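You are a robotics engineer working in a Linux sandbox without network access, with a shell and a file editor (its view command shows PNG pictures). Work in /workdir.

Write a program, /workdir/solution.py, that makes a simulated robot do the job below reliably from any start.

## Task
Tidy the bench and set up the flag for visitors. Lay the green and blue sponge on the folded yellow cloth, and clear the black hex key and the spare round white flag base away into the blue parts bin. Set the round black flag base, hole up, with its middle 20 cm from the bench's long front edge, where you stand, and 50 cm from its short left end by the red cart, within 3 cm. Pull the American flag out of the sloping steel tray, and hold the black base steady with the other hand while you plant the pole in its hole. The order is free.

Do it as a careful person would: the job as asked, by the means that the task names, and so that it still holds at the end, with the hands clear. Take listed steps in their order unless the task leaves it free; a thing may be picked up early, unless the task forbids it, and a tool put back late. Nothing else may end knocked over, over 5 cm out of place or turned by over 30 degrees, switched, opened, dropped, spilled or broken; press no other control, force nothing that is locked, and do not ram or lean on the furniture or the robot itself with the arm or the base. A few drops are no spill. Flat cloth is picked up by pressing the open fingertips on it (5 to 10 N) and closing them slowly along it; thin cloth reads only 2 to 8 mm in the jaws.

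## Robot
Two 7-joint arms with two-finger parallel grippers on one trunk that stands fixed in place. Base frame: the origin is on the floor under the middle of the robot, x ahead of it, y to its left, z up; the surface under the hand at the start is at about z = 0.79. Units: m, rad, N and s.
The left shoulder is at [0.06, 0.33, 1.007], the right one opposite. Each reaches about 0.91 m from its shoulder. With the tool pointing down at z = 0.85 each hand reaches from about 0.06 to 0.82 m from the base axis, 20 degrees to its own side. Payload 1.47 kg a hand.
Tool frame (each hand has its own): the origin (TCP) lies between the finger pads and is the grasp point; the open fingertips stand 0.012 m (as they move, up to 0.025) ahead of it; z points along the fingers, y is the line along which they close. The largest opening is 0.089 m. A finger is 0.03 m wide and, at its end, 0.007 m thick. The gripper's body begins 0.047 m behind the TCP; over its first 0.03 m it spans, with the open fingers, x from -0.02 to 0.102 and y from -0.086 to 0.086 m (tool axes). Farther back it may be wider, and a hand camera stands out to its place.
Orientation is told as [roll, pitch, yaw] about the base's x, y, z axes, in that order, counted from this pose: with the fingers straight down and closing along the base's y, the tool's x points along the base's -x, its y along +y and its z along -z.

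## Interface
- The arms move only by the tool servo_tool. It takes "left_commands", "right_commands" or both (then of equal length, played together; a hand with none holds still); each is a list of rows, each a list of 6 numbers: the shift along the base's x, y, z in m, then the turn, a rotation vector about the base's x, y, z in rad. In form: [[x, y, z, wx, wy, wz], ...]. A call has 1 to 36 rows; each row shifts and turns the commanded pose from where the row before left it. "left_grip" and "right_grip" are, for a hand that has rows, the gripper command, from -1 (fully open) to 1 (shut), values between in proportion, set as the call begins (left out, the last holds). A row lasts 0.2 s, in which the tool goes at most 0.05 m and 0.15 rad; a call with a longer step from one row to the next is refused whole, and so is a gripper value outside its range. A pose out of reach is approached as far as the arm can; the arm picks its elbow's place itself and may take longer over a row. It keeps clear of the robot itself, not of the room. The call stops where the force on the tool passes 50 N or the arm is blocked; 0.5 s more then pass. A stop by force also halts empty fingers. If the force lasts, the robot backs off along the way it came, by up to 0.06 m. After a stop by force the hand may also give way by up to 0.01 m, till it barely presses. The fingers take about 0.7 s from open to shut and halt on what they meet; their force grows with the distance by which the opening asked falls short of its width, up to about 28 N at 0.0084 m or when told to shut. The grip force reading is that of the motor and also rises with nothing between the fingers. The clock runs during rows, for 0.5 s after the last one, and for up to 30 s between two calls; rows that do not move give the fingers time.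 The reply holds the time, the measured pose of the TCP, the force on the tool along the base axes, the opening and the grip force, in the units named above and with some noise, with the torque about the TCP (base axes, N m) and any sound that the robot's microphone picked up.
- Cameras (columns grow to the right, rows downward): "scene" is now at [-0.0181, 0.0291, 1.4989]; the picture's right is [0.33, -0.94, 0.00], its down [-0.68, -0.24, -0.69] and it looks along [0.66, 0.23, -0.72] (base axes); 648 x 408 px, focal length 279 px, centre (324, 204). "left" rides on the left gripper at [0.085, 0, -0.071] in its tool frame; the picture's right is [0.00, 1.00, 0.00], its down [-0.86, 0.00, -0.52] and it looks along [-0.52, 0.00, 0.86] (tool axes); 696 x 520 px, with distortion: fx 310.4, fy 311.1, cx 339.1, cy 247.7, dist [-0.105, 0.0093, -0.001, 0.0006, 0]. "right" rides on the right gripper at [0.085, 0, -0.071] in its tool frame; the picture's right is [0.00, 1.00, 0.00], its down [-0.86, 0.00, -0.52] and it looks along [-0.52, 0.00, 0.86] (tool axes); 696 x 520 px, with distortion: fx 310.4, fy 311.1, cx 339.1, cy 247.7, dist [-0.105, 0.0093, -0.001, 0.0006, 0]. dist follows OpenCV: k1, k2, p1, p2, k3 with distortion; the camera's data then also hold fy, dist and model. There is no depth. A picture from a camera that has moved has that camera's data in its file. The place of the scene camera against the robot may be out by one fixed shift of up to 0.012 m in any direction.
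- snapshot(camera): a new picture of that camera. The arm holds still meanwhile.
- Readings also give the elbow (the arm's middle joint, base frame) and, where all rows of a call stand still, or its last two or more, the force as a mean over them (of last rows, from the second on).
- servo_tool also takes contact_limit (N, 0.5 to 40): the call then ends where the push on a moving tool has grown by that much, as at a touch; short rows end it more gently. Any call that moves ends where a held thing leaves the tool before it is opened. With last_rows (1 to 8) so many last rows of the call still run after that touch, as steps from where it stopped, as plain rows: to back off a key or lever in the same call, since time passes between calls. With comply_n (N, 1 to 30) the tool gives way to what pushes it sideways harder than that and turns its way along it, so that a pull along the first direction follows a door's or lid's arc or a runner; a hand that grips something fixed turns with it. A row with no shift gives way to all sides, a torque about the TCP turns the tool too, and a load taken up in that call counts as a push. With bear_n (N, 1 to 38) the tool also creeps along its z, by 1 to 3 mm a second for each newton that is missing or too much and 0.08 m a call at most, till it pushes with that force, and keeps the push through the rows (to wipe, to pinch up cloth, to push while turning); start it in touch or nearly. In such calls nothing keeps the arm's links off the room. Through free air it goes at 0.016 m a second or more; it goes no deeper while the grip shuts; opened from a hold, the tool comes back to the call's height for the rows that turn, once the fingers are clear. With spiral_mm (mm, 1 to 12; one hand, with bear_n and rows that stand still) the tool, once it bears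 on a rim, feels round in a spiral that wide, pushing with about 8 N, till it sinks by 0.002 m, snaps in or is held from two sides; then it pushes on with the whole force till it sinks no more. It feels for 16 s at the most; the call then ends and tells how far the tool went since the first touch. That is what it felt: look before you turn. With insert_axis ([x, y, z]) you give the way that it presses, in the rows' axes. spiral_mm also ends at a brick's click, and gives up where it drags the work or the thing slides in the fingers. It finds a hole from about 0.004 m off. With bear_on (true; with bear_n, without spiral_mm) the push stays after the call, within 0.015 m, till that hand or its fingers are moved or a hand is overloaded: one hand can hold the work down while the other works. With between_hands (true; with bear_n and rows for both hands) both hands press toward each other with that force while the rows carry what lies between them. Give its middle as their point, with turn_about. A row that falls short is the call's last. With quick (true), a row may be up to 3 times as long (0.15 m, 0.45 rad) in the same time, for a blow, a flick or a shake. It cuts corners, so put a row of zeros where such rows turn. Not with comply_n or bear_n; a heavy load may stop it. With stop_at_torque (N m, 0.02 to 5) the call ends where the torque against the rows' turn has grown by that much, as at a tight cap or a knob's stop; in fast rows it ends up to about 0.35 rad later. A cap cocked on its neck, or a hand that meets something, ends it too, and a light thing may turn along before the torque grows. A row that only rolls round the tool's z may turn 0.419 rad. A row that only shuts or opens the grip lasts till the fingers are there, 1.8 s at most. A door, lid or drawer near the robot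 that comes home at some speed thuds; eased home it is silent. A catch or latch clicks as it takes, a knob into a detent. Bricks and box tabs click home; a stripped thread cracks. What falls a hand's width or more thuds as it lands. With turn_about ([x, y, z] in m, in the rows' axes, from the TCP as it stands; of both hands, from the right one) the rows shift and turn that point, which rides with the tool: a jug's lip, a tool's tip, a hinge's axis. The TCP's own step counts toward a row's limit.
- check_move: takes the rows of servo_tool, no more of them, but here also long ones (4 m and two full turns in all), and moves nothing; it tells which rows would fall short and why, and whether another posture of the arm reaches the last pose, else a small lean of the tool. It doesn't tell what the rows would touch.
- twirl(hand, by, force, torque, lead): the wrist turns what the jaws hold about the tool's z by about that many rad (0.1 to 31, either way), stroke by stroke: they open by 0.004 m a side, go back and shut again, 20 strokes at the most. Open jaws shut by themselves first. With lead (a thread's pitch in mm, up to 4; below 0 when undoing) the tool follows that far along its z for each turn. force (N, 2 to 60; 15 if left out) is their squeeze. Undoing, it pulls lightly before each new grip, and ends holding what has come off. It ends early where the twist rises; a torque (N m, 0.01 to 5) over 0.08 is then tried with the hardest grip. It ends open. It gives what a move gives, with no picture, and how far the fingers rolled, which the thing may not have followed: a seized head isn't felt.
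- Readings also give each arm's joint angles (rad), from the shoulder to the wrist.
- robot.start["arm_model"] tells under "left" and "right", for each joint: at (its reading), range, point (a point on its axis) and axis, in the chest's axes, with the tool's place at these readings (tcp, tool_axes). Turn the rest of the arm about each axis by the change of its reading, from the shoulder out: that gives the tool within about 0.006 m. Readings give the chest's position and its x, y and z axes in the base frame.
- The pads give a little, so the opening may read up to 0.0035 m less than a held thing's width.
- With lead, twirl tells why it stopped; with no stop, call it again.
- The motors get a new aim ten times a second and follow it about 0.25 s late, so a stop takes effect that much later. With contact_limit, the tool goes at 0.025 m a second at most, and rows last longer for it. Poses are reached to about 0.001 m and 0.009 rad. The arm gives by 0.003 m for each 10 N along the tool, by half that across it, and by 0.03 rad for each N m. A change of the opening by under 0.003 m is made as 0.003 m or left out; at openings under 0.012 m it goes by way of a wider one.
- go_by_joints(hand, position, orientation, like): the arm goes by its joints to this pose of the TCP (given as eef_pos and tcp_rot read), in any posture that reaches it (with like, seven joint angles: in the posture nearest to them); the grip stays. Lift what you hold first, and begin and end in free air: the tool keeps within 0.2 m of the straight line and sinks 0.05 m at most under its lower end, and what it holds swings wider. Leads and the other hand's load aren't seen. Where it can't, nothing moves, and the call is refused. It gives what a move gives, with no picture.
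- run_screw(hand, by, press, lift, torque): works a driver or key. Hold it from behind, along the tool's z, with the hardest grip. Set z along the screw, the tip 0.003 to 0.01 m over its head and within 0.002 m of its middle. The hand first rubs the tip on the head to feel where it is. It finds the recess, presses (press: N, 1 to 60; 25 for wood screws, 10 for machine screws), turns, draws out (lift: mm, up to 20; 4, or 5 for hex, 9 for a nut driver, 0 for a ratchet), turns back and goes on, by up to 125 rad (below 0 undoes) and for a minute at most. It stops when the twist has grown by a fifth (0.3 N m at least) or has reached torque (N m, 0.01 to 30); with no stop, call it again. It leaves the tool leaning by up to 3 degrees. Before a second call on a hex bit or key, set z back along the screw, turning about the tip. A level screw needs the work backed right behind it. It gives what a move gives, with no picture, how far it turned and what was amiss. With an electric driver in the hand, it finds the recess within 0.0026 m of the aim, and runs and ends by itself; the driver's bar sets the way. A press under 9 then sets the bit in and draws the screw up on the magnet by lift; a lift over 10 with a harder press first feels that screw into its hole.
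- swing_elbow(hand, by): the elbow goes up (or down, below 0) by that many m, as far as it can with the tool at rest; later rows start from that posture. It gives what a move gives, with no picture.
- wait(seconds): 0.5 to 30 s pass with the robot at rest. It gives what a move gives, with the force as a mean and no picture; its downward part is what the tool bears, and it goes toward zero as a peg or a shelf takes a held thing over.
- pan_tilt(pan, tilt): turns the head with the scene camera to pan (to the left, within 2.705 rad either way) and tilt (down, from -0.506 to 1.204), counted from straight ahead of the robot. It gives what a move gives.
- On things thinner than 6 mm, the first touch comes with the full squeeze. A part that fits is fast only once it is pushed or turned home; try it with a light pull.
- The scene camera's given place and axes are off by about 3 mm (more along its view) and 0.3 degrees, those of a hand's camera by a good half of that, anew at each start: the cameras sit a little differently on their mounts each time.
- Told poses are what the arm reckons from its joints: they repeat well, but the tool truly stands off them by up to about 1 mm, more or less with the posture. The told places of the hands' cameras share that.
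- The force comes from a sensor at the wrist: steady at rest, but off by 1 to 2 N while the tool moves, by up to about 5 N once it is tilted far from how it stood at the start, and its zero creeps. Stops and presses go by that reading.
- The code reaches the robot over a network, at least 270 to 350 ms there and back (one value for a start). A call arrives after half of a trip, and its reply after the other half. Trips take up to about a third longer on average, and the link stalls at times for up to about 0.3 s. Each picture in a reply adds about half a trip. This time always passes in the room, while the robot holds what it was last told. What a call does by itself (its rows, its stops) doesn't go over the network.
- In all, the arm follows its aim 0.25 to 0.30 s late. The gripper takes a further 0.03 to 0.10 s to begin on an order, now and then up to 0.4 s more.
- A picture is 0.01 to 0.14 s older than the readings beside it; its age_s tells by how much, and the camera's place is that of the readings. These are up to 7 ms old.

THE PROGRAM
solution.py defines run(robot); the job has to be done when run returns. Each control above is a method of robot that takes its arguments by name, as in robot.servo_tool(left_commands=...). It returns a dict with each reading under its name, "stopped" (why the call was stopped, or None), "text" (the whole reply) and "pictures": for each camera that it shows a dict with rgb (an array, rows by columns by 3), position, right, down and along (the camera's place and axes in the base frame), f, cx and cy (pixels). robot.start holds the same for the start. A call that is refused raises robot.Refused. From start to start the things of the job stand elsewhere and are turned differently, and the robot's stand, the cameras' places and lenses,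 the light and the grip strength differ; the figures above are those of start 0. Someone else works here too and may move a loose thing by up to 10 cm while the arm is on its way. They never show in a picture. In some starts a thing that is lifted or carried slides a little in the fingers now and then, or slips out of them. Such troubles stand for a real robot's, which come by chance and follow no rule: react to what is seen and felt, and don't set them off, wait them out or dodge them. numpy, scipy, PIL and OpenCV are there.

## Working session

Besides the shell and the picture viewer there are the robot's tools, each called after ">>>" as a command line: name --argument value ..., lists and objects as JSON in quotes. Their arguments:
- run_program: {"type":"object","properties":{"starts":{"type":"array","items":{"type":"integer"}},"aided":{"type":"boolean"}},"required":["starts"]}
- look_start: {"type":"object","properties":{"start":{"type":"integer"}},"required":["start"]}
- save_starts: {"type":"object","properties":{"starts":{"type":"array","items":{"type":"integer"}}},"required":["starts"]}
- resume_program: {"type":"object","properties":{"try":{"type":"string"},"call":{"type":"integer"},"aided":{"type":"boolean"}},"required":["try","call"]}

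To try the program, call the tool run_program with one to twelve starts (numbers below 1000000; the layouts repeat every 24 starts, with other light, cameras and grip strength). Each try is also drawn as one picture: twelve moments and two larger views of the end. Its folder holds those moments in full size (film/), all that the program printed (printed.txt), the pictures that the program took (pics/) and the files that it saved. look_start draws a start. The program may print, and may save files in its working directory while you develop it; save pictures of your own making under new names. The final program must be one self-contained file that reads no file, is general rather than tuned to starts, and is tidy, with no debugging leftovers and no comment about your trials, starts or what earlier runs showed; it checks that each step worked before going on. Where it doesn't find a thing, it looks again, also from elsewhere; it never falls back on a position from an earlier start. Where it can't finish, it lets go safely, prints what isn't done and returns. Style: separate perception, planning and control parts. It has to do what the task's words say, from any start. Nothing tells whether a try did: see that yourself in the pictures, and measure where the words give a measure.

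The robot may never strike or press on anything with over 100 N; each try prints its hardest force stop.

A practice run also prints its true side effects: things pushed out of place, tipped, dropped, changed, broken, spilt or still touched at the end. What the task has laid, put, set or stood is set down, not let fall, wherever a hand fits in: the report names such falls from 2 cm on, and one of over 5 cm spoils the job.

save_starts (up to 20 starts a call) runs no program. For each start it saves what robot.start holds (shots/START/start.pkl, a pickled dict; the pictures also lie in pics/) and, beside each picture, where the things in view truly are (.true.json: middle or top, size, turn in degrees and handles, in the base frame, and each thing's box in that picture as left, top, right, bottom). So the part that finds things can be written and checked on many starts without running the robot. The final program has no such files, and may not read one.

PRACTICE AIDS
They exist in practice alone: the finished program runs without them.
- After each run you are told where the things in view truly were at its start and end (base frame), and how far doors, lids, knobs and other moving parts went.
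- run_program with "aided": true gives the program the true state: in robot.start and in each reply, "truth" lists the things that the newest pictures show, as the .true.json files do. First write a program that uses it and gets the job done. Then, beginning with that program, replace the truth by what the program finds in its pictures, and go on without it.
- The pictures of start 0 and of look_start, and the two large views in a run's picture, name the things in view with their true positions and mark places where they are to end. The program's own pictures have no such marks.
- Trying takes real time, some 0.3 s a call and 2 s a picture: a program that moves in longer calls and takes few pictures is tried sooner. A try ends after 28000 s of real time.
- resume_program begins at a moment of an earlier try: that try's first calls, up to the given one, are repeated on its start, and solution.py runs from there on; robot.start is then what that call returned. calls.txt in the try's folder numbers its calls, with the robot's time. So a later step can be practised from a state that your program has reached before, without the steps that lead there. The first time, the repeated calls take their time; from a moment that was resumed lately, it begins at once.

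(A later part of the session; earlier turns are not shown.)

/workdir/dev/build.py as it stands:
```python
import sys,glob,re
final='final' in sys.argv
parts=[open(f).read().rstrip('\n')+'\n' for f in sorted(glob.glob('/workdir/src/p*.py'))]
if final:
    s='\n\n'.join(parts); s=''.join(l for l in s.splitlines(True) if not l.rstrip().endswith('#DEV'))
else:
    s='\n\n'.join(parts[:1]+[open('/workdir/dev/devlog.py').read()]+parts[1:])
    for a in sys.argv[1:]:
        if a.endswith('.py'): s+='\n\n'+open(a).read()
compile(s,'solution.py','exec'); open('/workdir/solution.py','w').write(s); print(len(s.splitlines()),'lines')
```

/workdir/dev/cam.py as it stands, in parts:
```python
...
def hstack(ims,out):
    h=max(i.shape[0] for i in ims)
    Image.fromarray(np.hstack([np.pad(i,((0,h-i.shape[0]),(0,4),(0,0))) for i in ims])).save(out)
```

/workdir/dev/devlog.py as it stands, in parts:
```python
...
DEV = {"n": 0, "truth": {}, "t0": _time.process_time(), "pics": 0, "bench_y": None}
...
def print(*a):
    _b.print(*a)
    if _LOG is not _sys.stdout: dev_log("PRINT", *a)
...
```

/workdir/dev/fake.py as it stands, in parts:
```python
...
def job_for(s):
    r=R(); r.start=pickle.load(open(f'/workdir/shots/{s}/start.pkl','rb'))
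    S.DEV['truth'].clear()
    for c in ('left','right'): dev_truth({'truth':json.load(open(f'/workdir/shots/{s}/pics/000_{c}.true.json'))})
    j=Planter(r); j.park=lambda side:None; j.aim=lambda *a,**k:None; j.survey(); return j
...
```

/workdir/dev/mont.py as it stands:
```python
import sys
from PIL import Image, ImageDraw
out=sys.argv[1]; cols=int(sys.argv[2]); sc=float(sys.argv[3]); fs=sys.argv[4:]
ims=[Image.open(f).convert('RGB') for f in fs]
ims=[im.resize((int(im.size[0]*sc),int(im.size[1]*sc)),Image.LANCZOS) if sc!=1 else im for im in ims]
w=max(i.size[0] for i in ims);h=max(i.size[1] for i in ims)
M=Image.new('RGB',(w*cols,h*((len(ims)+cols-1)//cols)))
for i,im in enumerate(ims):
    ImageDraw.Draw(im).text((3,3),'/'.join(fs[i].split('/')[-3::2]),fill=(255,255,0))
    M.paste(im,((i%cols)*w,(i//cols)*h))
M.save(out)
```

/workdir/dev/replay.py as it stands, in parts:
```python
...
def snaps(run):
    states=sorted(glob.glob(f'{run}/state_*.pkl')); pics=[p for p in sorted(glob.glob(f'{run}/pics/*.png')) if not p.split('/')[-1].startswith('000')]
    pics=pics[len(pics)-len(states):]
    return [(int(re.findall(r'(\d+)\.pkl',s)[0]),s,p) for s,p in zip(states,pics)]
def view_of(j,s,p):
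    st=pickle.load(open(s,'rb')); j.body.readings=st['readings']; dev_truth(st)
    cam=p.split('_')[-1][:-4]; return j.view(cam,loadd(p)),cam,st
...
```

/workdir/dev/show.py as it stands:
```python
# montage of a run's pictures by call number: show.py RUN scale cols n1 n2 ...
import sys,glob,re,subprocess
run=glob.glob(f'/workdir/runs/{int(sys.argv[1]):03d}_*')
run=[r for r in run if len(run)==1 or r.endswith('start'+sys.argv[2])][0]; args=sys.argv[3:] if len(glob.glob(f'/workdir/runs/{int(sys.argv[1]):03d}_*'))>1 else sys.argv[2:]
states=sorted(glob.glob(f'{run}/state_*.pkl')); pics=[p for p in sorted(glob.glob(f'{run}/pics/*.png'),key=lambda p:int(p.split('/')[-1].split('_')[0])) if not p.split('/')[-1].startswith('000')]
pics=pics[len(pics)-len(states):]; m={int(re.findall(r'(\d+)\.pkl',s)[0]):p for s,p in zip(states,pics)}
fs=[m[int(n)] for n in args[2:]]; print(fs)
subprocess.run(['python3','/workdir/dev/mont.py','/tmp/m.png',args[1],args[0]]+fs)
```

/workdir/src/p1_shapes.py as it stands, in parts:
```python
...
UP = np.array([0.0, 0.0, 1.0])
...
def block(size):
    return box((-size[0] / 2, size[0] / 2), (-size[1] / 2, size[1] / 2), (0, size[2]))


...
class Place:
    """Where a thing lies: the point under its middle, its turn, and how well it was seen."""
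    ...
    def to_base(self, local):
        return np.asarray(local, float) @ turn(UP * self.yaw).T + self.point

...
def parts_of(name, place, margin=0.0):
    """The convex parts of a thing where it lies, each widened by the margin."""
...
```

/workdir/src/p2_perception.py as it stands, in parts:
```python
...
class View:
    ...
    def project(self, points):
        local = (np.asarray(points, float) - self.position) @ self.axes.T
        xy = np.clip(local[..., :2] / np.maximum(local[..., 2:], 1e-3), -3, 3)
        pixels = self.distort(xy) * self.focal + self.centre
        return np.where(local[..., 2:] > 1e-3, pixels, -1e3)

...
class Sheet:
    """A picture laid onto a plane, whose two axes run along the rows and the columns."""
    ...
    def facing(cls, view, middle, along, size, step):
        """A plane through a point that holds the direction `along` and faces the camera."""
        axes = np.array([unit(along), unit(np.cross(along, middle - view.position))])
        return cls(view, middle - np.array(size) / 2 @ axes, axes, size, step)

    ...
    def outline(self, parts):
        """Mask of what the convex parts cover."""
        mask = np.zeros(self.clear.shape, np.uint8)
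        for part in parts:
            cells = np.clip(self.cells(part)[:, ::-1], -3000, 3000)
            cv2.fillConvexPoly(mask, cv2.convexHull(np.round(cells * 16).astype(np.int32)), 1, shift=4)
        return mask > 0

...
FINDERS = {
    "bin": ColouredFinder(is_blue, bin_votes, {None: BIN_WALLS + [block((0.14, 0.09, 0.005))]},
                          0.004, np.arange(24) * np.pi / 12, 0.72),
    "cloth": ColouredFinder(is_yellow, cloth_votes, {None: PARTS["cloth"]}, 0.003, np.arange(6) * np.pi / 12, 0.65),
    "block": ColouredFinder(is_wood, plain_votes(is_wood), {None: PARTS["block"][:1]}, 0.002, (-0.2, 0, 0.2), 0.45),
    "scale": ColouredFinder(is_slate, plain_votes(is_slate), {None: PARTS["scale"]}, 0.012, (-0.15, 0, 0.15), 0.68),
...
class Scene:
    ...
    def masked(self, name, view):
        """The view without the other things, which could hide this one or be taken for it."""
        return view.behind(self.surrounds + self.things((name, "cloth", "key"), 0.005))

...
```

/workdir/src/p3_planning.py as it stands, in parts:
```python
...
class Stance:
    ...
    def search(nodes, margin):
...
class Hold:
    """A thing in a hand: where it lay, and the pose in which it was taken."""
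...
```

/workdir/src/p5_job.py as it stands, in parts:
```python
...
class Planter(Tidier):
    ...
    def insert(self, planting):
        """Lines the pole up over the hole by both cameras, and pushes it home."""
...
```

```bash
cd /workdir; for d in runs/018_start* runs/019_start*; do f=$d/log.txt; [ -f $f ] || f=$d/printed.txt; echo $d $(grep -m1 "PLAN sponge" $f | sed 's/.*PLAN sponge//; s/ q .*//') $(awk '/PLAN sponge set/{exit} {a=b; b=c; c=$0} END{print a; print b; print c}' $f | grep -oE "w [0-9.]+ gf [0-9.]+" | tr '\n' ' '); done; python3 dev/show.py 19 9 0.8 3 6 9 20 >/dev/null; cp /tmp/m.png /tmp/a.png; python3 dev/show.py 19 11 0.8 3 45 47 49 >/dev/null; cp /tmp/m.png /tmp/b.png; python3 dev/show.py 19 8 0.8 3 4 16 >/dev/null; python3 -c "
from PIL import Image
ims=[Image.open(f) for f in ('/tmp/a.png','/tmp/b.png','/tmp/m.png')]
o=Image.new('RGB',(max(i.width for i in ims),sum(i.height for i in ims))); y=0
for i in ims: o.paste(i,(0,y)); y+=i.height
o.save('/tmp/m.png')"
```

```text
runs/018_start1 left cost 0.81 [0.7622 0.0258 0.8219] z [ 0.45 0.21 -0.87] x [-0.78 -0.37 -0.5 ] back [-0.0648 -0.0303 0.11 ] w 0.042 gf 8.2 w 0.0416 gf 7.1 w 0.0416 gf 6.0
runs/018_start2 left cost 1.01 [0.7409 0.3006 0.8219] z [ 0.47 0.18 -0.87] x [-0.81 -0.3 -0.5 ] back [-0.067 -0.025 0.11 ] w 0.0418 gf 9.2 w 0.0421 gf 7.1 w 0.0421 gf 7.4
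runs/018_start3 left cost 2.38 [0.7087 0.0837 0.8293] z [ 0.53 -0.2 -0.82] x [-0.52 0.7 -0.5 ] back [-0.076 0.0282 0.11 ] w 0.0416 gf 4.5 w 0.0413 gf 3.5 w 0.0413 gf 3.4
runs/018_start4 left cost 0.5 [0.7586 0.2643 0.822 ] z [ 0.15 0.03 -0.99] x [ 0.18 -0.98 0. ] back [0. 0. 0.11] w 0.0416 gf 8.7 w 0.0416 gf 7.5 w 0.0411 gf 7.5
runs/018_start5 left cost 0.6 [0.805 0.1924 0.8205] z [ 0.26 0.04 -0.97] x [0.95 0.16 0.26] back [-0.0365 -0.0059 0.11 ] w 0.0417 gf 9.0 w 0.0417 gf 8.6 w 0.0417 gf 7.9
runs/018_start6 left cost 0.03 [0.602 0.1671 0.8174] z [ 0. 0. -1.] x [0.34 0.94 0. ] back [0. 0. 0.11] w 0.0432 gf 9.2 w 0.0429 gf 8.1 w 0.0429 gf 8.3
runs/019_start0 left cost 0.8 [0.7117 0.1694 0.8219] z [ 0.24 0.44 -0.87] x [-0.41 -0.76 -0.5 ] back [0. 0. 0.11] w 0.0424 gf 8.6 w 0.0421 gf 7.0 w 0.0421 gf 6.9
runs/019_start10 left cost 1.28 [0.81 0.1199 0.8259] z [ 0.46 0.25 -0.86] x [-0.6 -0.62 -0.5 ] back [-0.0652 -0.0351 0.11 ] w 0.0416 gf 6.7 w 0.0412 gf 6.0 w 0.0412 gf 6.4
runs/019_start11 left cost 1.91 [ 0.5706 -0.154 0.8287] z [-0.17 -0.36 -0.92] x [ 0.94 0.21 -0.26] back [0. 0. 0.11] w 0.0411 gf 5.6 w 0.0403 gf 3.3 w 0.0403 gf 3.8
runs/019_start7 left cost 0.33 [ 0.5177 -0.0019 0.8174] z [ 0. 0. -1.] x [-0.11 -0.99 0. ] back [0. 0. 0.11] w 0.0428 gf 9.6 w 0.0423 gf 8.8 w 0.0423 gf 8.0
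runs/019_start8 right cost 0.96 [ 0.772 -0.1272 0.8219] z [ 0.17 0.47 -0.87] x [0.29 0.82 0.5 ] back [0. 0. 0.11] w 0.0419 gf 7.6 w 0.0416 gf 7.0 w 0.0416 gf 6.6
runs/019_start9 left cost 2.15 [0.7848 0.0219 0.8287] z [ 0.39 0.07 -0.92] x [ 0.72 -0.65 0.26] back [-0.0557 -0.0093 0.11 ] w 0.0412 gf 6.1 w 0.0403 gf 3.9 w 0.04 gf 3.3
```

View /tmp/m.png

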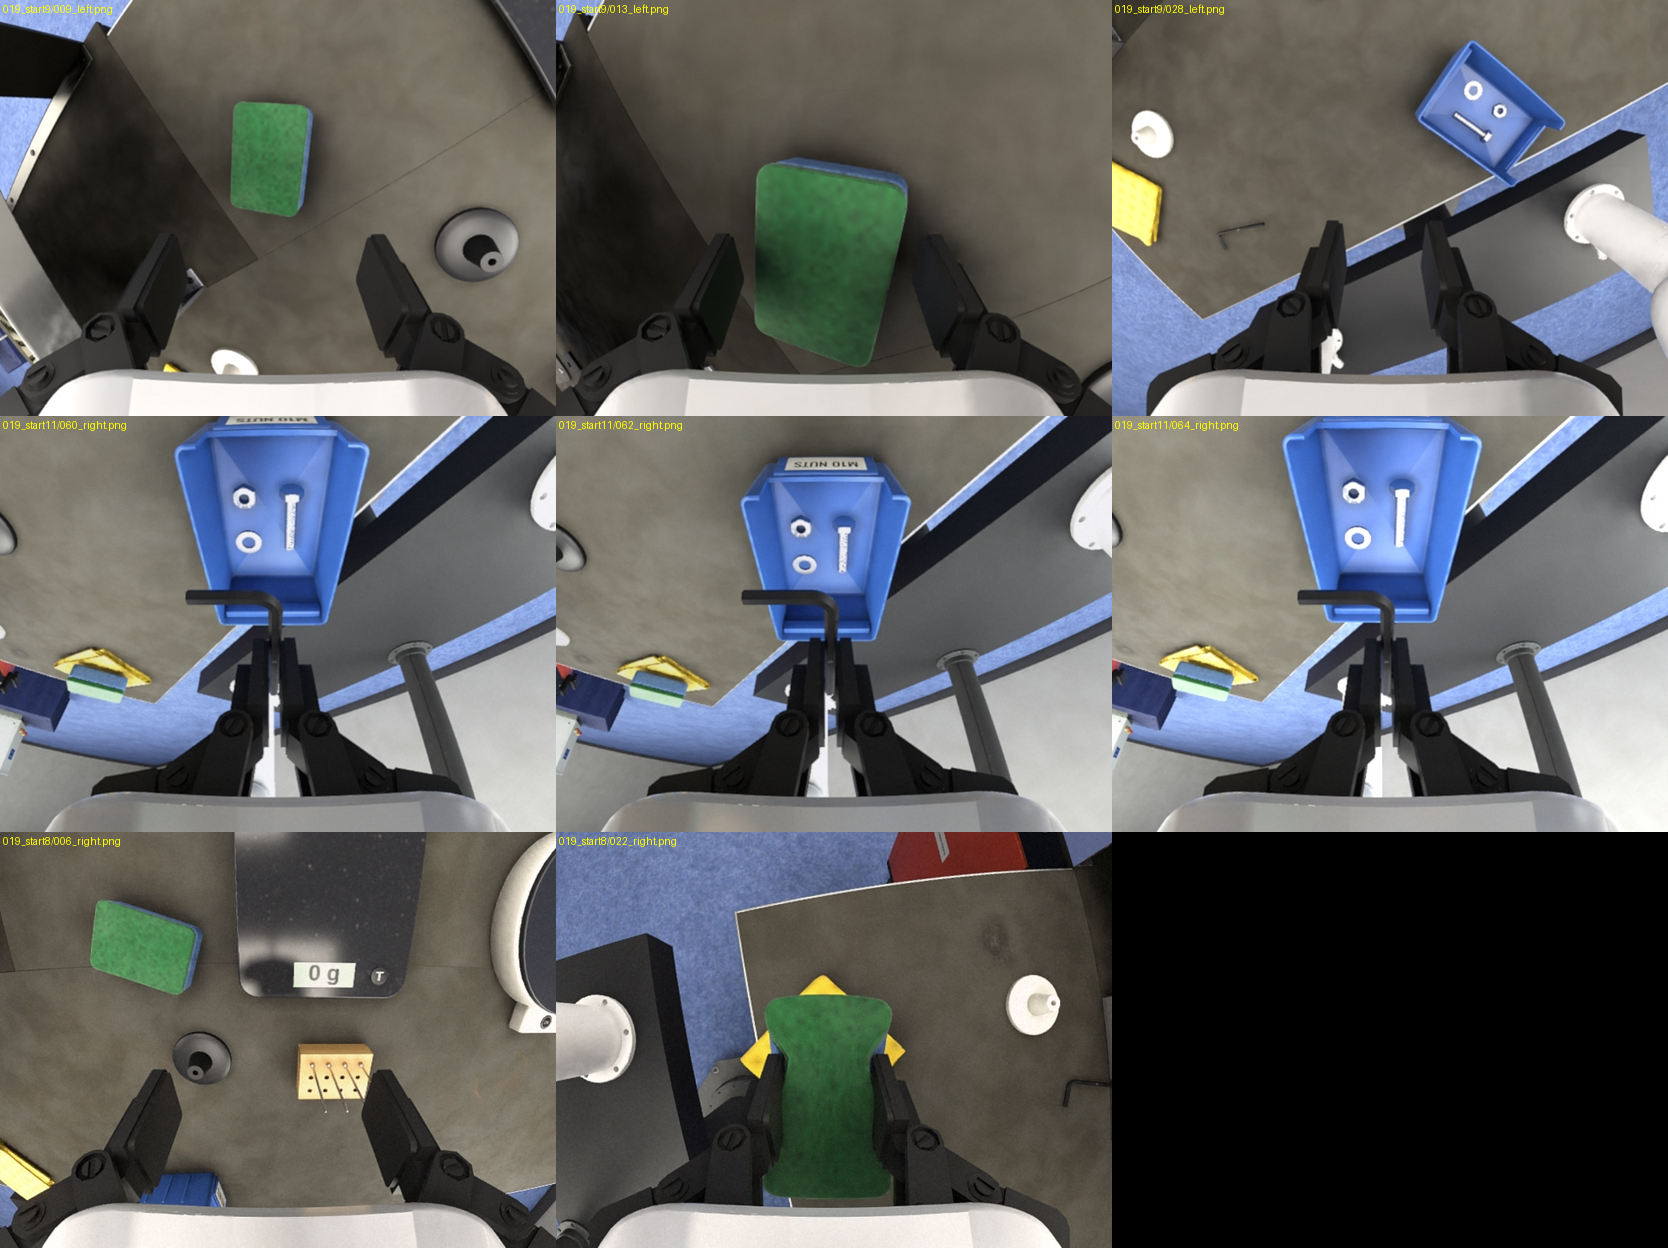

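```bash
cd /workdir; grep -E "seen key" runs/019_start8/log.txt | head -3; grep "seen sponge" runs/019_start9/log.txt; cat > dev/overlay.py <<'E'
import sys; sys.path.insert(0,'/workdir/dev')
from replay import *
def true_place(name):
    t=DEV['truth'][name]; y=np.radians(t.get('yaw',0))
    return Place(np.r_[t['centre'][:2],0.79], y-np.pi/2 if name=='bin' else y)
def draw(v,parts,col=(255,0,0),im=None):
    im=np.ascontiguousarray(v.rgb.astype(np.uint8)) if im is None else im
    for p in parts:
        px=v.project(p); h=ConvexHull(p)
        for i,s in enumerate(h.simplices):
            for k,nb in enumerate(h.neighbors[i]):
                if np.abs(h.equations[i]-h.equations[nb]).max()>1e-6:
                    a,b=[s[m] for m in range(3) if m!=k]; l=v.project(np.linspace(p[a],p[b],8)); cv2.polylines(im,[np.round(l*16).astype(np.int32)],False,col,1,cv2.LINE_AA,4)
    return im
if __name__=='__main__':
    ims=[]
    for run,ns in (('runs/019_start11',(45,47)),('runs/019_start9',(20,)),('runs/017_start0',(19,27)),('runs/019_start10',(34,))):
        j=job_for(int(run.split('start')[-1]))
        for n,s,p in snaps(run):
            if n in ns:
                v,cam,st=view_of(j,s,p); ims.append(draw(v,parts_of('bin',true_place('bin'))))
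    ims+= [ims[0]*0]*(-len(ims)%2)
    cv2.imwrite('/tmp/m.png',np.vstack([np.hstack(ims[i:i+2]) for i in range(0,len(ims),2)])[...,::-1])
E
python3 dev/build.py; python3 dev/overlay.py >/dev/null
```

```text
[  0] seen key None
[  4] seen key [0.4256 0.2009 0.79  ] yaw 44 q 0.72 1 err [-298.2   49.5] tyaw 162.0 tilt 0
[  0] seen sponge [0.7872 0.027  0.79  ] yaw 138 q 0.96 (0.089, 0.06, 0.032) err [4.2 2. ] tyaw None tilt None
[  6] seen sponge [0.7842 0.0224 0.79  ] yaw 140 q 0.92 (0.089, 0.06, 0.032) err [ 1.2 -2.6] tyaw None tilt None
[ 20] seen sponge [ 0.3473 -0.1585  0.79  ] yaw 33 q 0.73 (0.089, 0.06, 0.032) err [-23.7  48.5] tyaw None tilt None
[ 24] seen sponge None
[ 31] seen sponge None
[ 35] seen sponge [ 0.3479 -0.1658  0.79  ] yaw 30 q 0.73 (0.089, 0.06, 0.032) err [-23.1  41.2] tyaw None tilt None
[ 38] seen sponge [ 0.3414 -0.1697  0.79  ] yaw 31 q 0.69 (0.089, 0.06, 0.032) err [-29.6  37.3] tyaw None tilt None
[ 45] seen sponge None
[ 47] seen sponge [ 0.3589 -0.1731  0.79  ] yaw 29 q 0.76 (0.089, 0.06, 0.032) err [-12.1  33.9] tyaw None tilt None
1995 lines
```

View /tmp/m.png

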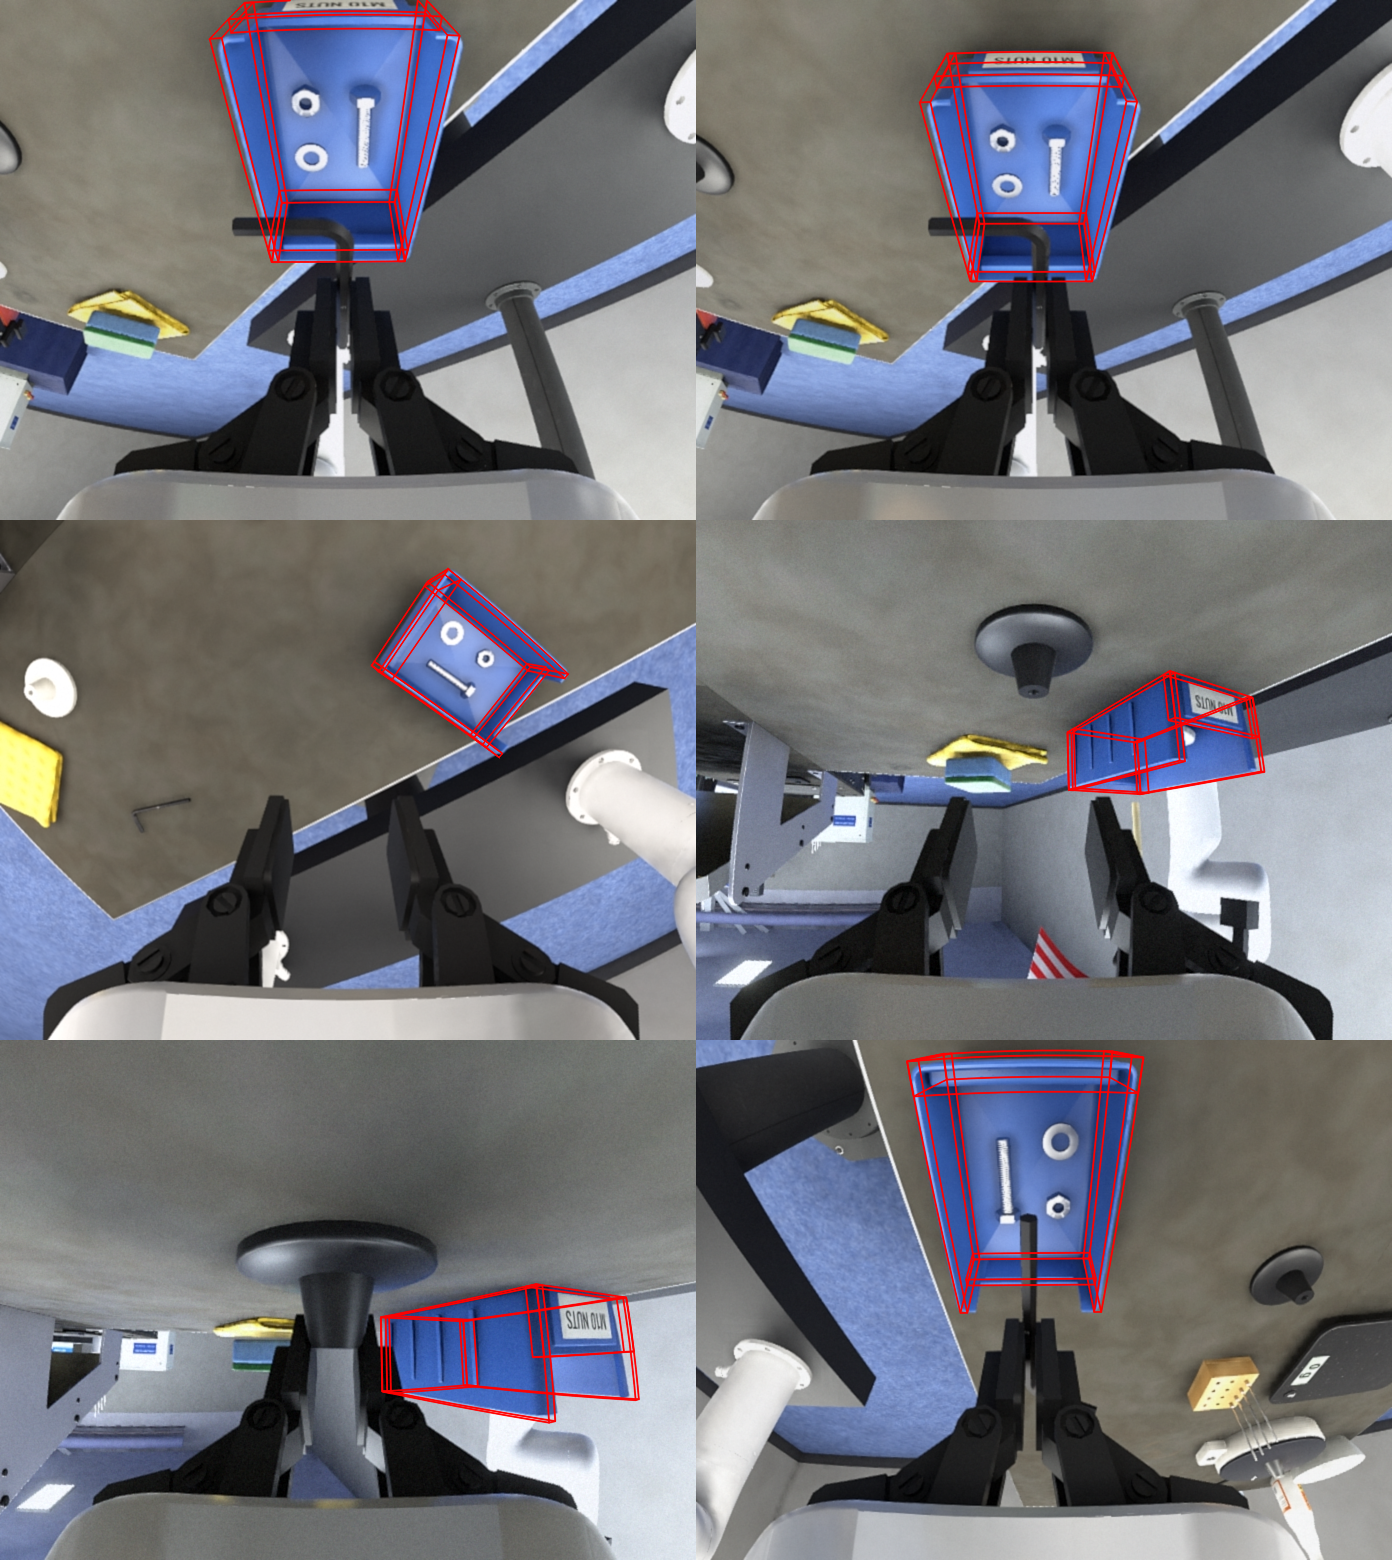

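```bash
cd /workdir; python3 - <<'E'
import glob,re,collections,numpy as np
d=collections.defaultdict(list)
for f in glob.glob('runs/018_*/printed.txt')+glob.glob('runs/019_*/log.txt'):
    for l in open(f):
        m=re.search(r'seen (\w+) .* q (\S+) .*err \[ *(\S+) +(\S+) *\]',l)
        if m: d[m[1]].append((float(m[2]),np.hypot(float(m[3]),float(m[4]))))
for k,v in d.items():
    v=np.array(v); g=v[v[:,1]<8]; print(k,len(g),'q good',np.sort(g[:,0])[:8],'med err',np.median(g[:,1]).round(1),'| bad',[tuple(x) for x in v[v[:,1]>=8].round(2).tolist()])
E
grep "seen bin" runs/019_start11/log.txt
cat > /tmp/t.py <<'E'
import sys; sys.path.insert(0,'/workdir/dev')
from overlay import *
ims=[]
for run,ns,name in (('runs/019_start11',(45,47),'bin'),('runs/018_start5',(59,),'bin'),('runs/018_start1',(14,),'cloth'),('runs/019_start0',(15,22),'cloth')):
    j=job_for(int(run.split('start')[-1]))
    for n,s,p in snaps(run):
        if n in ns:
            v,cam,st=view_of(j,s,p); h=st['holds'].get(cam)
            if h:
                hold=Hold(h['name'],Place(**h['place']),h['point'],h['axes']); j.body.holds[cam]=hold; v,cam,st=view_of(j,s,p); j.body.holds[cam]=None; j.scene.places.pop(h['name'],None)
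            v=j.scene.masked(name,v); mid=true_place(name).point+UP*0.02
            sh=Sheet.facing(v,mid,np.cross(mid-v.position,v.axes[0]),(0.3,0.3),0.0015); votes=FINDERS[name].votes(sh,j.scene.bench)*sh.clear
            im=np.dstack([(votes+1)*120]*3).astype(np.uint8); o=sh.outline(parts_of(name,true_place(name))+[true_place(name).to_base(block((.13,.09,.005)))]).astype(np.uint8)
            cv2.drawContours(im,cv2.findContours(o,0,1)[0],-1,(0,0,255),1)
            ims.append(np.vstack([cv2.resize(v.rgb.astype(np.uint8)[...,::-1],(300,224)),cv2.resize(im,(300,300))]))
cv2.imwrite('/tmp/m.png',np.hstack(ims))
E
python3 /tmp/t.py >/dev/null
```

```text
bin 29 q good [0.77 0.77 0.78 0.79 0.81 0.82 0.82 0.83] med err 3.2 | bad [(0.76, 23.79), (0.78, 8.68), (0.75, 26.5), (0.75, 9.41), (0.83, 14.0)]
cloth 13 q good [0.85 0.86 0.86 0.86 0.87 0.87 0.88 0.88] med err 3.0 | bad [(0.87, 9.4), (0.65, 14.3), (0.8, 14.33), (0.82, 13.38), (0.8, 11.15)]
sponge 34 q good [0.9  0.91 0.92 0.92 0.92 0.92 0.92 0.93] med err 2.3 | bad [(0.97, 11.04), (0.73, 53.98), (0.73, 47.23), (0.69, 47.62), (0.76, 35.99)]
white 43 q good [1. 1. 1. 1. 1. 1. 1. 1.] med err 2.8 | bad []
black 87 q good [0.72 0.73 0.73 0.74 0.74 0.74 0.74 0.74] med err 2.2 | bad []
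key 58 q good [0.92 0.93 0.93 0.95 0.97 0.98 0.98 0.99] med err 2.9 | bad [(0.74, 13.02), (0.74, 30.12), (0.73, 32.93), (0.98, 29.81), (0.72, 302.28)]
[  0] seen bin [ 0.3155 -0.0882  0.79  ] yaw 307 q 0.96 None err [-2.5  2.8] tyaw 37.0 tilt 0
[ 45] seen bin [ 0.3304 -0.1113  0.79  ] yaw 307 q 0.76 None err [ 12.4 -20.3] tyaw 37.0 tilt 0
[ 47] seen bin [ 0.3109 -0.086   0.79  ] yaw 307 q 0.78 None err [-7.1  5. ] tyaw 37.0 tilt 0
[ 49] seen bin [ 0.3315 -0.1138  0.79  ] yaw 308 q 0.75 None err [ 13.5 -22.8] tyaw 37.0 tilt 0
[ 51] seen bin [ 0.3116 -0.0841  0.79  ] yaw 306 q 0.75 None err [-6.4  6.9] tyaw 37.0 tilt 0
[ 53] seen bin [ 0.3241 -0.1036  0.79  ] yaw 307 q 0.83 None err [  6.1 -12.6] tyaw 37.0 tilt 0
[ 55] seen bin None
[ 75] seen bin [ 0.318  -0.0936  0.79  ] yaw 307 q 0.83 None err [-0.  -2.6] tyaw 37.0 tilt 0
```

View /tmp/m.png

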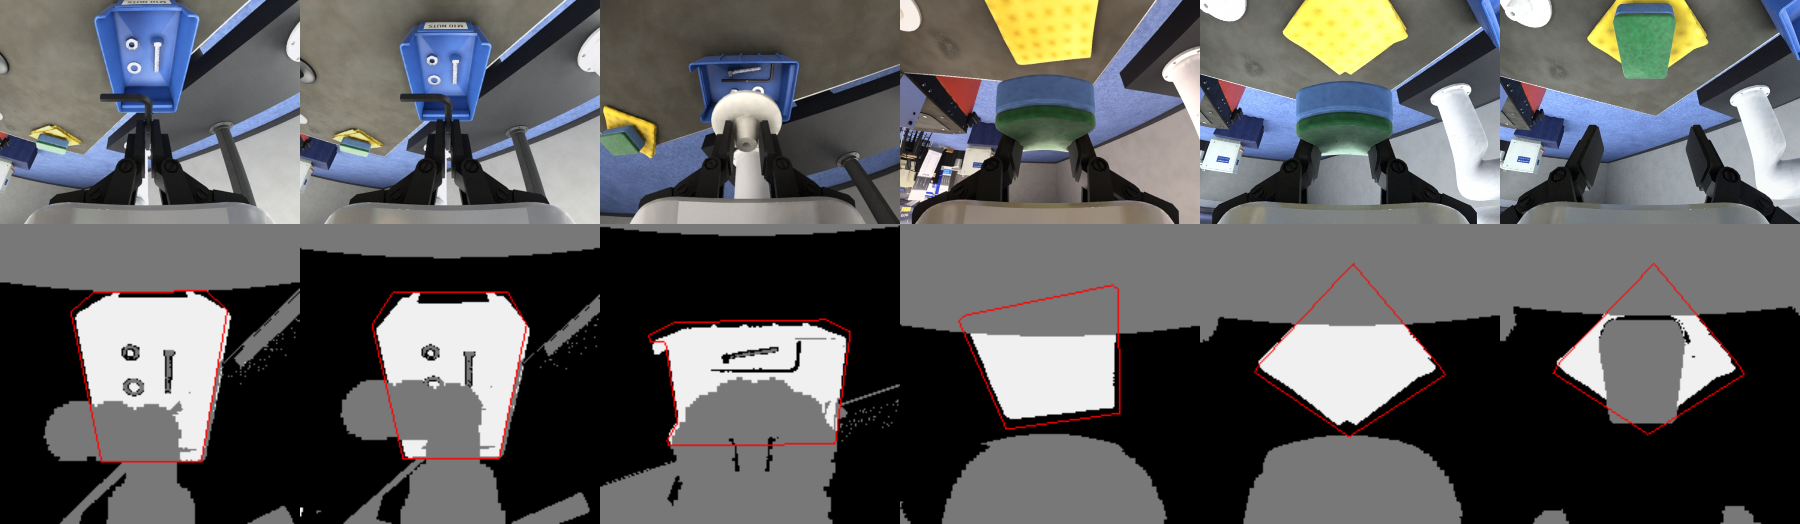

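```bash
cd /workdir; ls; wc -l src/*; cat src/p1_shapes.py
```

```text
dev
pics
runs
shots
solution.py
src
start0
  224 src/p1_shapes.py
  600 src/p2_perception.py
  492 src/p3_planning.py
  118 src/p4_control.py
  493 src/p5_job.py
 1927 total
"""Tidy the bench and plant the flag with a two-armed robot.

The parts, in order: shapes (sizes of the things, the furniture and the hands), perception
(pictures to places), planning (places to arm postures and paths), control (guarded moves)
and the job itself. Lengths are in m, angles in rad, forces in N, all in the base frame.
"""
import copy
import heapq
import itertools
from dataclasses import dataclass, field, replace

import cv2
import numpy as np
from scipy.spatial import ConvexHull
from scipy.spatial.transform import Rotation

# ======================================================================================
# Shapes
# ======================================================================================

BENCH_Z = 0.79
BENCH_DEPTH, BENCH_LENGTH = 0.76, 1.38
GOAL_ON_BENCH = (0.20, -0.50)

SPONGE = (0.089, 0.060, 0.032)
CLOTH = (0.136, 0.136, 0.018)
BIN = (0.150, 0.100, 0.065)
BLOCK = (0.055, 0.075, 0.027)
SCALE = (0.215, 0.165, 0.022)
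PIN_HEIGHT = 0.105
KEY_LONG, KEY_SHORT, KEY_THICK = 0.0925, 0.0335, 0.005
DISC_RADIUS, DISC_THICK = 0.036, 0.005
BOSS_RADIUS, BOSS_HEIGHT = 0.009, 0.032
HOLE_DEPTH = 0.025
POLE_LENGTH, POLE_BARE, POLE_RADIUS = 0.278, 0.151, 0.0025
POLE_GRIP = 0.10
FULL_OPENING = 0.089

UP = np.array([0.0, 0.0, 1.0])
TOOL_DOWN = np.diag([-1.0, 1.0, -1.0])
SIDES = ("left", "right")
HOMES = {"sponge": "cloth", "key": "bin", "white": "bin", "black": None}


def unit(v):
    v = np.asarray(v, float)
    return v / np.linalg.norm(v, axis=-1, keepdims=True)


def turn(vector):
    return Rotation.from_rotvec(vector).as_matrix()


def turn_between(start, end):
    """Rotation vector that takes the axes `start` to the axes `end`."""
    return Rotation.from_matrix(end @ np.swapaxes(start, -1, -2)).as_rotvec()


def align(a, b):
    """Shortest rotation that takes the direction a to the direction b."""
    axis = np.cross(a, b)
    size = np.linalg.norm(axis)
    return turn(axis / size * np.arctan2(size, a @ b)) if size > 1e-9 else np.eye(3)


def heading(angle):
    return np.array([np.cos(angle), np.sin(angle), 0.0])


def wrap(angle, period=2 * np.pi):
    return (angle + period / 2) % period - period / 2


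def tool_axes(yaw, pitch=0.0, roll=0.0):
    """Fingers down, the camera behind them along the heading yaw; pitch swings them ahead."""
    return turn(UP * yaw) @ turn([0, -pitch, 0]) @ turn([roll, 0, 0]) @ TOOL_DOWN


def box(xs, ys, zs):
    return np.array(list(itertools.product(xs, ys, zs)), float)


def block(size):
    return box((-size[0] / 2, size[0] / 2), (-size[1] / 2, size[1] / 2), (0, size[2]))


def ring(radius, z, count=12):
    a = np.arange(count) * 2 * np.pi / count
    return np.c_[radius * np.cos(a), radius * np.sin(a), np.full(count, z)]


def half_spaces(points):
    return np.unique(ConvexHull(points).equations.round(5), axis=0)


@dataclass
class Place:
    """Where a thing lies: the point under its middle, its turn, and how well it was seen."""
    point: np.ndarray
    yaw: float = 0.0
    quality: float = 1.0
    form: object = None

    def to_base(self, local):
        return np.asarray(local, float) @ turn(UP * self.yaw).T + self.point

    def to_local(self, points):
        return (np.asarray(points, float) - self.point) @ turn(UP * self.yaw)

    def distance(self, other):
        return float(np.linalg.norm((self.point - other.point)[:2]))


@dataclass
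class Pole:
    """The flag's pole: its bare end, and the direction from there to the flag."""
    tip: np.ndarray
    axis: np.ndarray

    def at(self, distance):
        return self.tip + np.multiply.outer(distance, self.axis)

    def out_of(self, point, axes):
        """The pole, given in a tool's frame, in the base frame."""
        return Pole(axes @ self.tip + point, axes @ self.axis)

    def into(self, point, axes):
        return Pole((self.tip - point) @ axes, self.axis @ axes)

    def spheres(self):
        along = np.linspace(0.004, POLE_LENGTH, 24)
        return np.c_[self.at(along), np.where(along > POLE_BARE, 0.012, 0.004)]


# Convex parts in each thing's own frame. The bin's low front wall is at its +x end.
BIN_WALLS = [box((-0.075, 0.075), (0.045, 0.050), (0, BIN[2])),
             box((-0.075, 0.075), (-0.050, -0.045), (0, BIN[2])),
             box((-0.075, -0.061), (-0.050, 0.050), (0, BIN[2])),
             box((0.069, 0.075), (-0.050, 0.050), (0, 0.035))]
BASE_PARTS = [np.vstack([ring(DISC_RADIUS, 0), ring(DISC_RADIUS, DISC_THICK + 0.002)]),
              np.vstack([ring(0.013, DISC_THICK, 8), ring(BOSS_RADIUS, BOSS_HEIGHT, 8)])]
PARTS = {"sponge": [block(SPONGE)], "cloth": [block(CLOTH)], "bin": BIN_WALLS,
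         "white": BASE_PARTS, "black": BASE_PARTS, "scale": [block(SCALE)],
         "block": [block(BLOCK), box((0.006, 0.028), (-0.036, 0.036), (0, PIN_HEIGHT))]}

# Fixed furniture in the bench's frame: the origin is its front left corner, x runs from
# the front edge to the back and y to the left, so the top lies at negative y.
TRAY = [np.vstack([box((0.440, 0.78), (-0.285,), (0, 0.205)),
                   box((0.440, 0.78), (0.135,), (0, 0.095))]),
        np.array([(x, y, z + dz) for dz in (0, 0.038) for x, y, z in (
            (0.441, -0.27, 0.143), (0.443, -0.317, 0.156), (0.487, -0.375, 0.171),
            (0.71, -0.44, 0.190), (0.78, -0.39, 0.176), (0.78, -0.27, 0.143))])]
SURROUNDS = [box((0.50, 0.78), (-0.2, 0.135), (0, 0.25)),
             box((0.35, 0.85), (0.0, 0.45), (0, 0.06)),
             box((0.35, 0.78), (-1.20, -0.88), (0, 0.13)),
             box((0.22, 0.78), (-1.45, -1.17), (0, 0.33))]
OVER_TRAY = box((0.43, 0.58), (-0.33, -0.08), (0.14, 0.46))
TRAY_TOP_CORNER, TRAY_NORMAL = (0.48, -0.275, 0.155), (0.0, 0.259, 0.966)

# The robot's own stand and head, in the base frame.
TRUNK = [box((-0.15, 0.17), (-0.45, 0.45), (0.0, 0.76)), box((-0.10, 0.06), (-0.07, 0.11), (0.7, 1.58)),
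         box((-0.01, 0.13), (0.26, 0.40), (0.7, 0.88)), box((-0.01, 0.13), (-0.40, -0.26), (0.7, 0.88))]


def parts_of(name, place, margin=0.0):
    """The convex parts of a thing where it lies, each widened by the margin."""
    if name == "sponge":
        parts = [block(place.form)]
    elif name == "key":
        half, thick = KEY_LONG / 2, KEY_THICK / 2
        parts = [box((-half, half), (-thick, thick), (0, KEY_THICK)),
                 box((half - thick, half + thick), (0, place.form * KEY_SHORT), (0, KEY_THICK))]
    else:
        parts = PARTS[name]
    if margin:
        parts = [(part[:, None] + ring(margin, 0, 4)).reshape(-1, 3) for part in parts]
    return [place.to_base(part) for part in parts]


def flag_parts(pole, ahead):
    """The convex parts of the standing flag, whose cloth hangs to the left of the heading `ahead`."""
    stick = (pole.at(np.array([0, POLE_LENGTH]))[:, None] + ring(0.005, 0, 4)).reshape(-1, 3)
    fly = [pole.at(height) + 0.12 * heading(ahead + angle) for height in (0.09, 0.2) for angle in (0, 0.65, 1.3)]
    return [stick, np.vstack([pole.at(np.array([POLE_BARE, POLE_LENGTH])), fly])]


def fingertip(opening):
    """How far the fingertips stand ahead of the TCP."""
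    return float(np.interp(opening, (0, 0.022, 0.044, 0.067, 0.089),
                           (0.0245, 0.0252, 0.0235, 0.0194, 0.0123)))


def finger_spheres(opening):
    tip, half = fingertip(opening), opening / 2
    spheres = []
    for s in (-1, 1):
        spheres += [(x, s * (half + 0.003), tip - 0.004, 0.004) for x in (-0.011, 0, 0.011)]
        spheres += [(x, s * (half + 0.006), tip - back, 0.007)
                    for x in (-0.008, 0.008) for back in (0.015, 0.030)]
    return np.array(spheres)


def palm_spheres(opening):
    """Links, body, camera and flange of a hand, as rows of x, y, z and radius."""
    tip = fingertip(opening)
    joint = np.array([opening / 2 + 0.009, tip - 0.044])
    knuckle = np.array([np.interp(opening, (0, 0.044, 0.089), (0.045, 0.064, 0.078)),
                        tip - np.interp(opening, (0, 0.044, 0.089), (0.064, 0.071, 0.077))])
    links = [joint + t * (knuckle - joint) for t in (0, 0.33, 0.67, 1)]
    spheres = [(0, s * y, z, 0.009) for s in (-1, 1) for y, z in links]
    spheres += [(x, y, -0.058, 0.012) for x in (-0.009, 0.019) for y in np.linspace(-0.04, 0.04, 5)]
    spheres += [(0.004, y, -0.078, 0.029) for y in (-0.026, 0, 0.026)]
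    spheres += [(0.001, y, z, r) for y in (-0.014, 0.014) for z, r in ((-0.105, 0.035), (-0.135, 0.038))]
    spheres += [(0, 0, -0.175, 0.044), (0, 0.046, -0.162, 0.013), (0, -0.046, -0.162, 0.013),
                (-0.042, 0, -0.091, 0.018), (-0.042, 0, -0.108, 0.018),
                (0.055, 0, -0.107, 0.009), (0.091, 0, -0.080, 0.019)]
    return np.array(spheres)


def carry(spheres, point, axes):
    """Spheres given in a tool's frame, in the base frame."""
    return np.c_[spheres[:, :3] @ axes.T + point, spheres[:, 3]]
```

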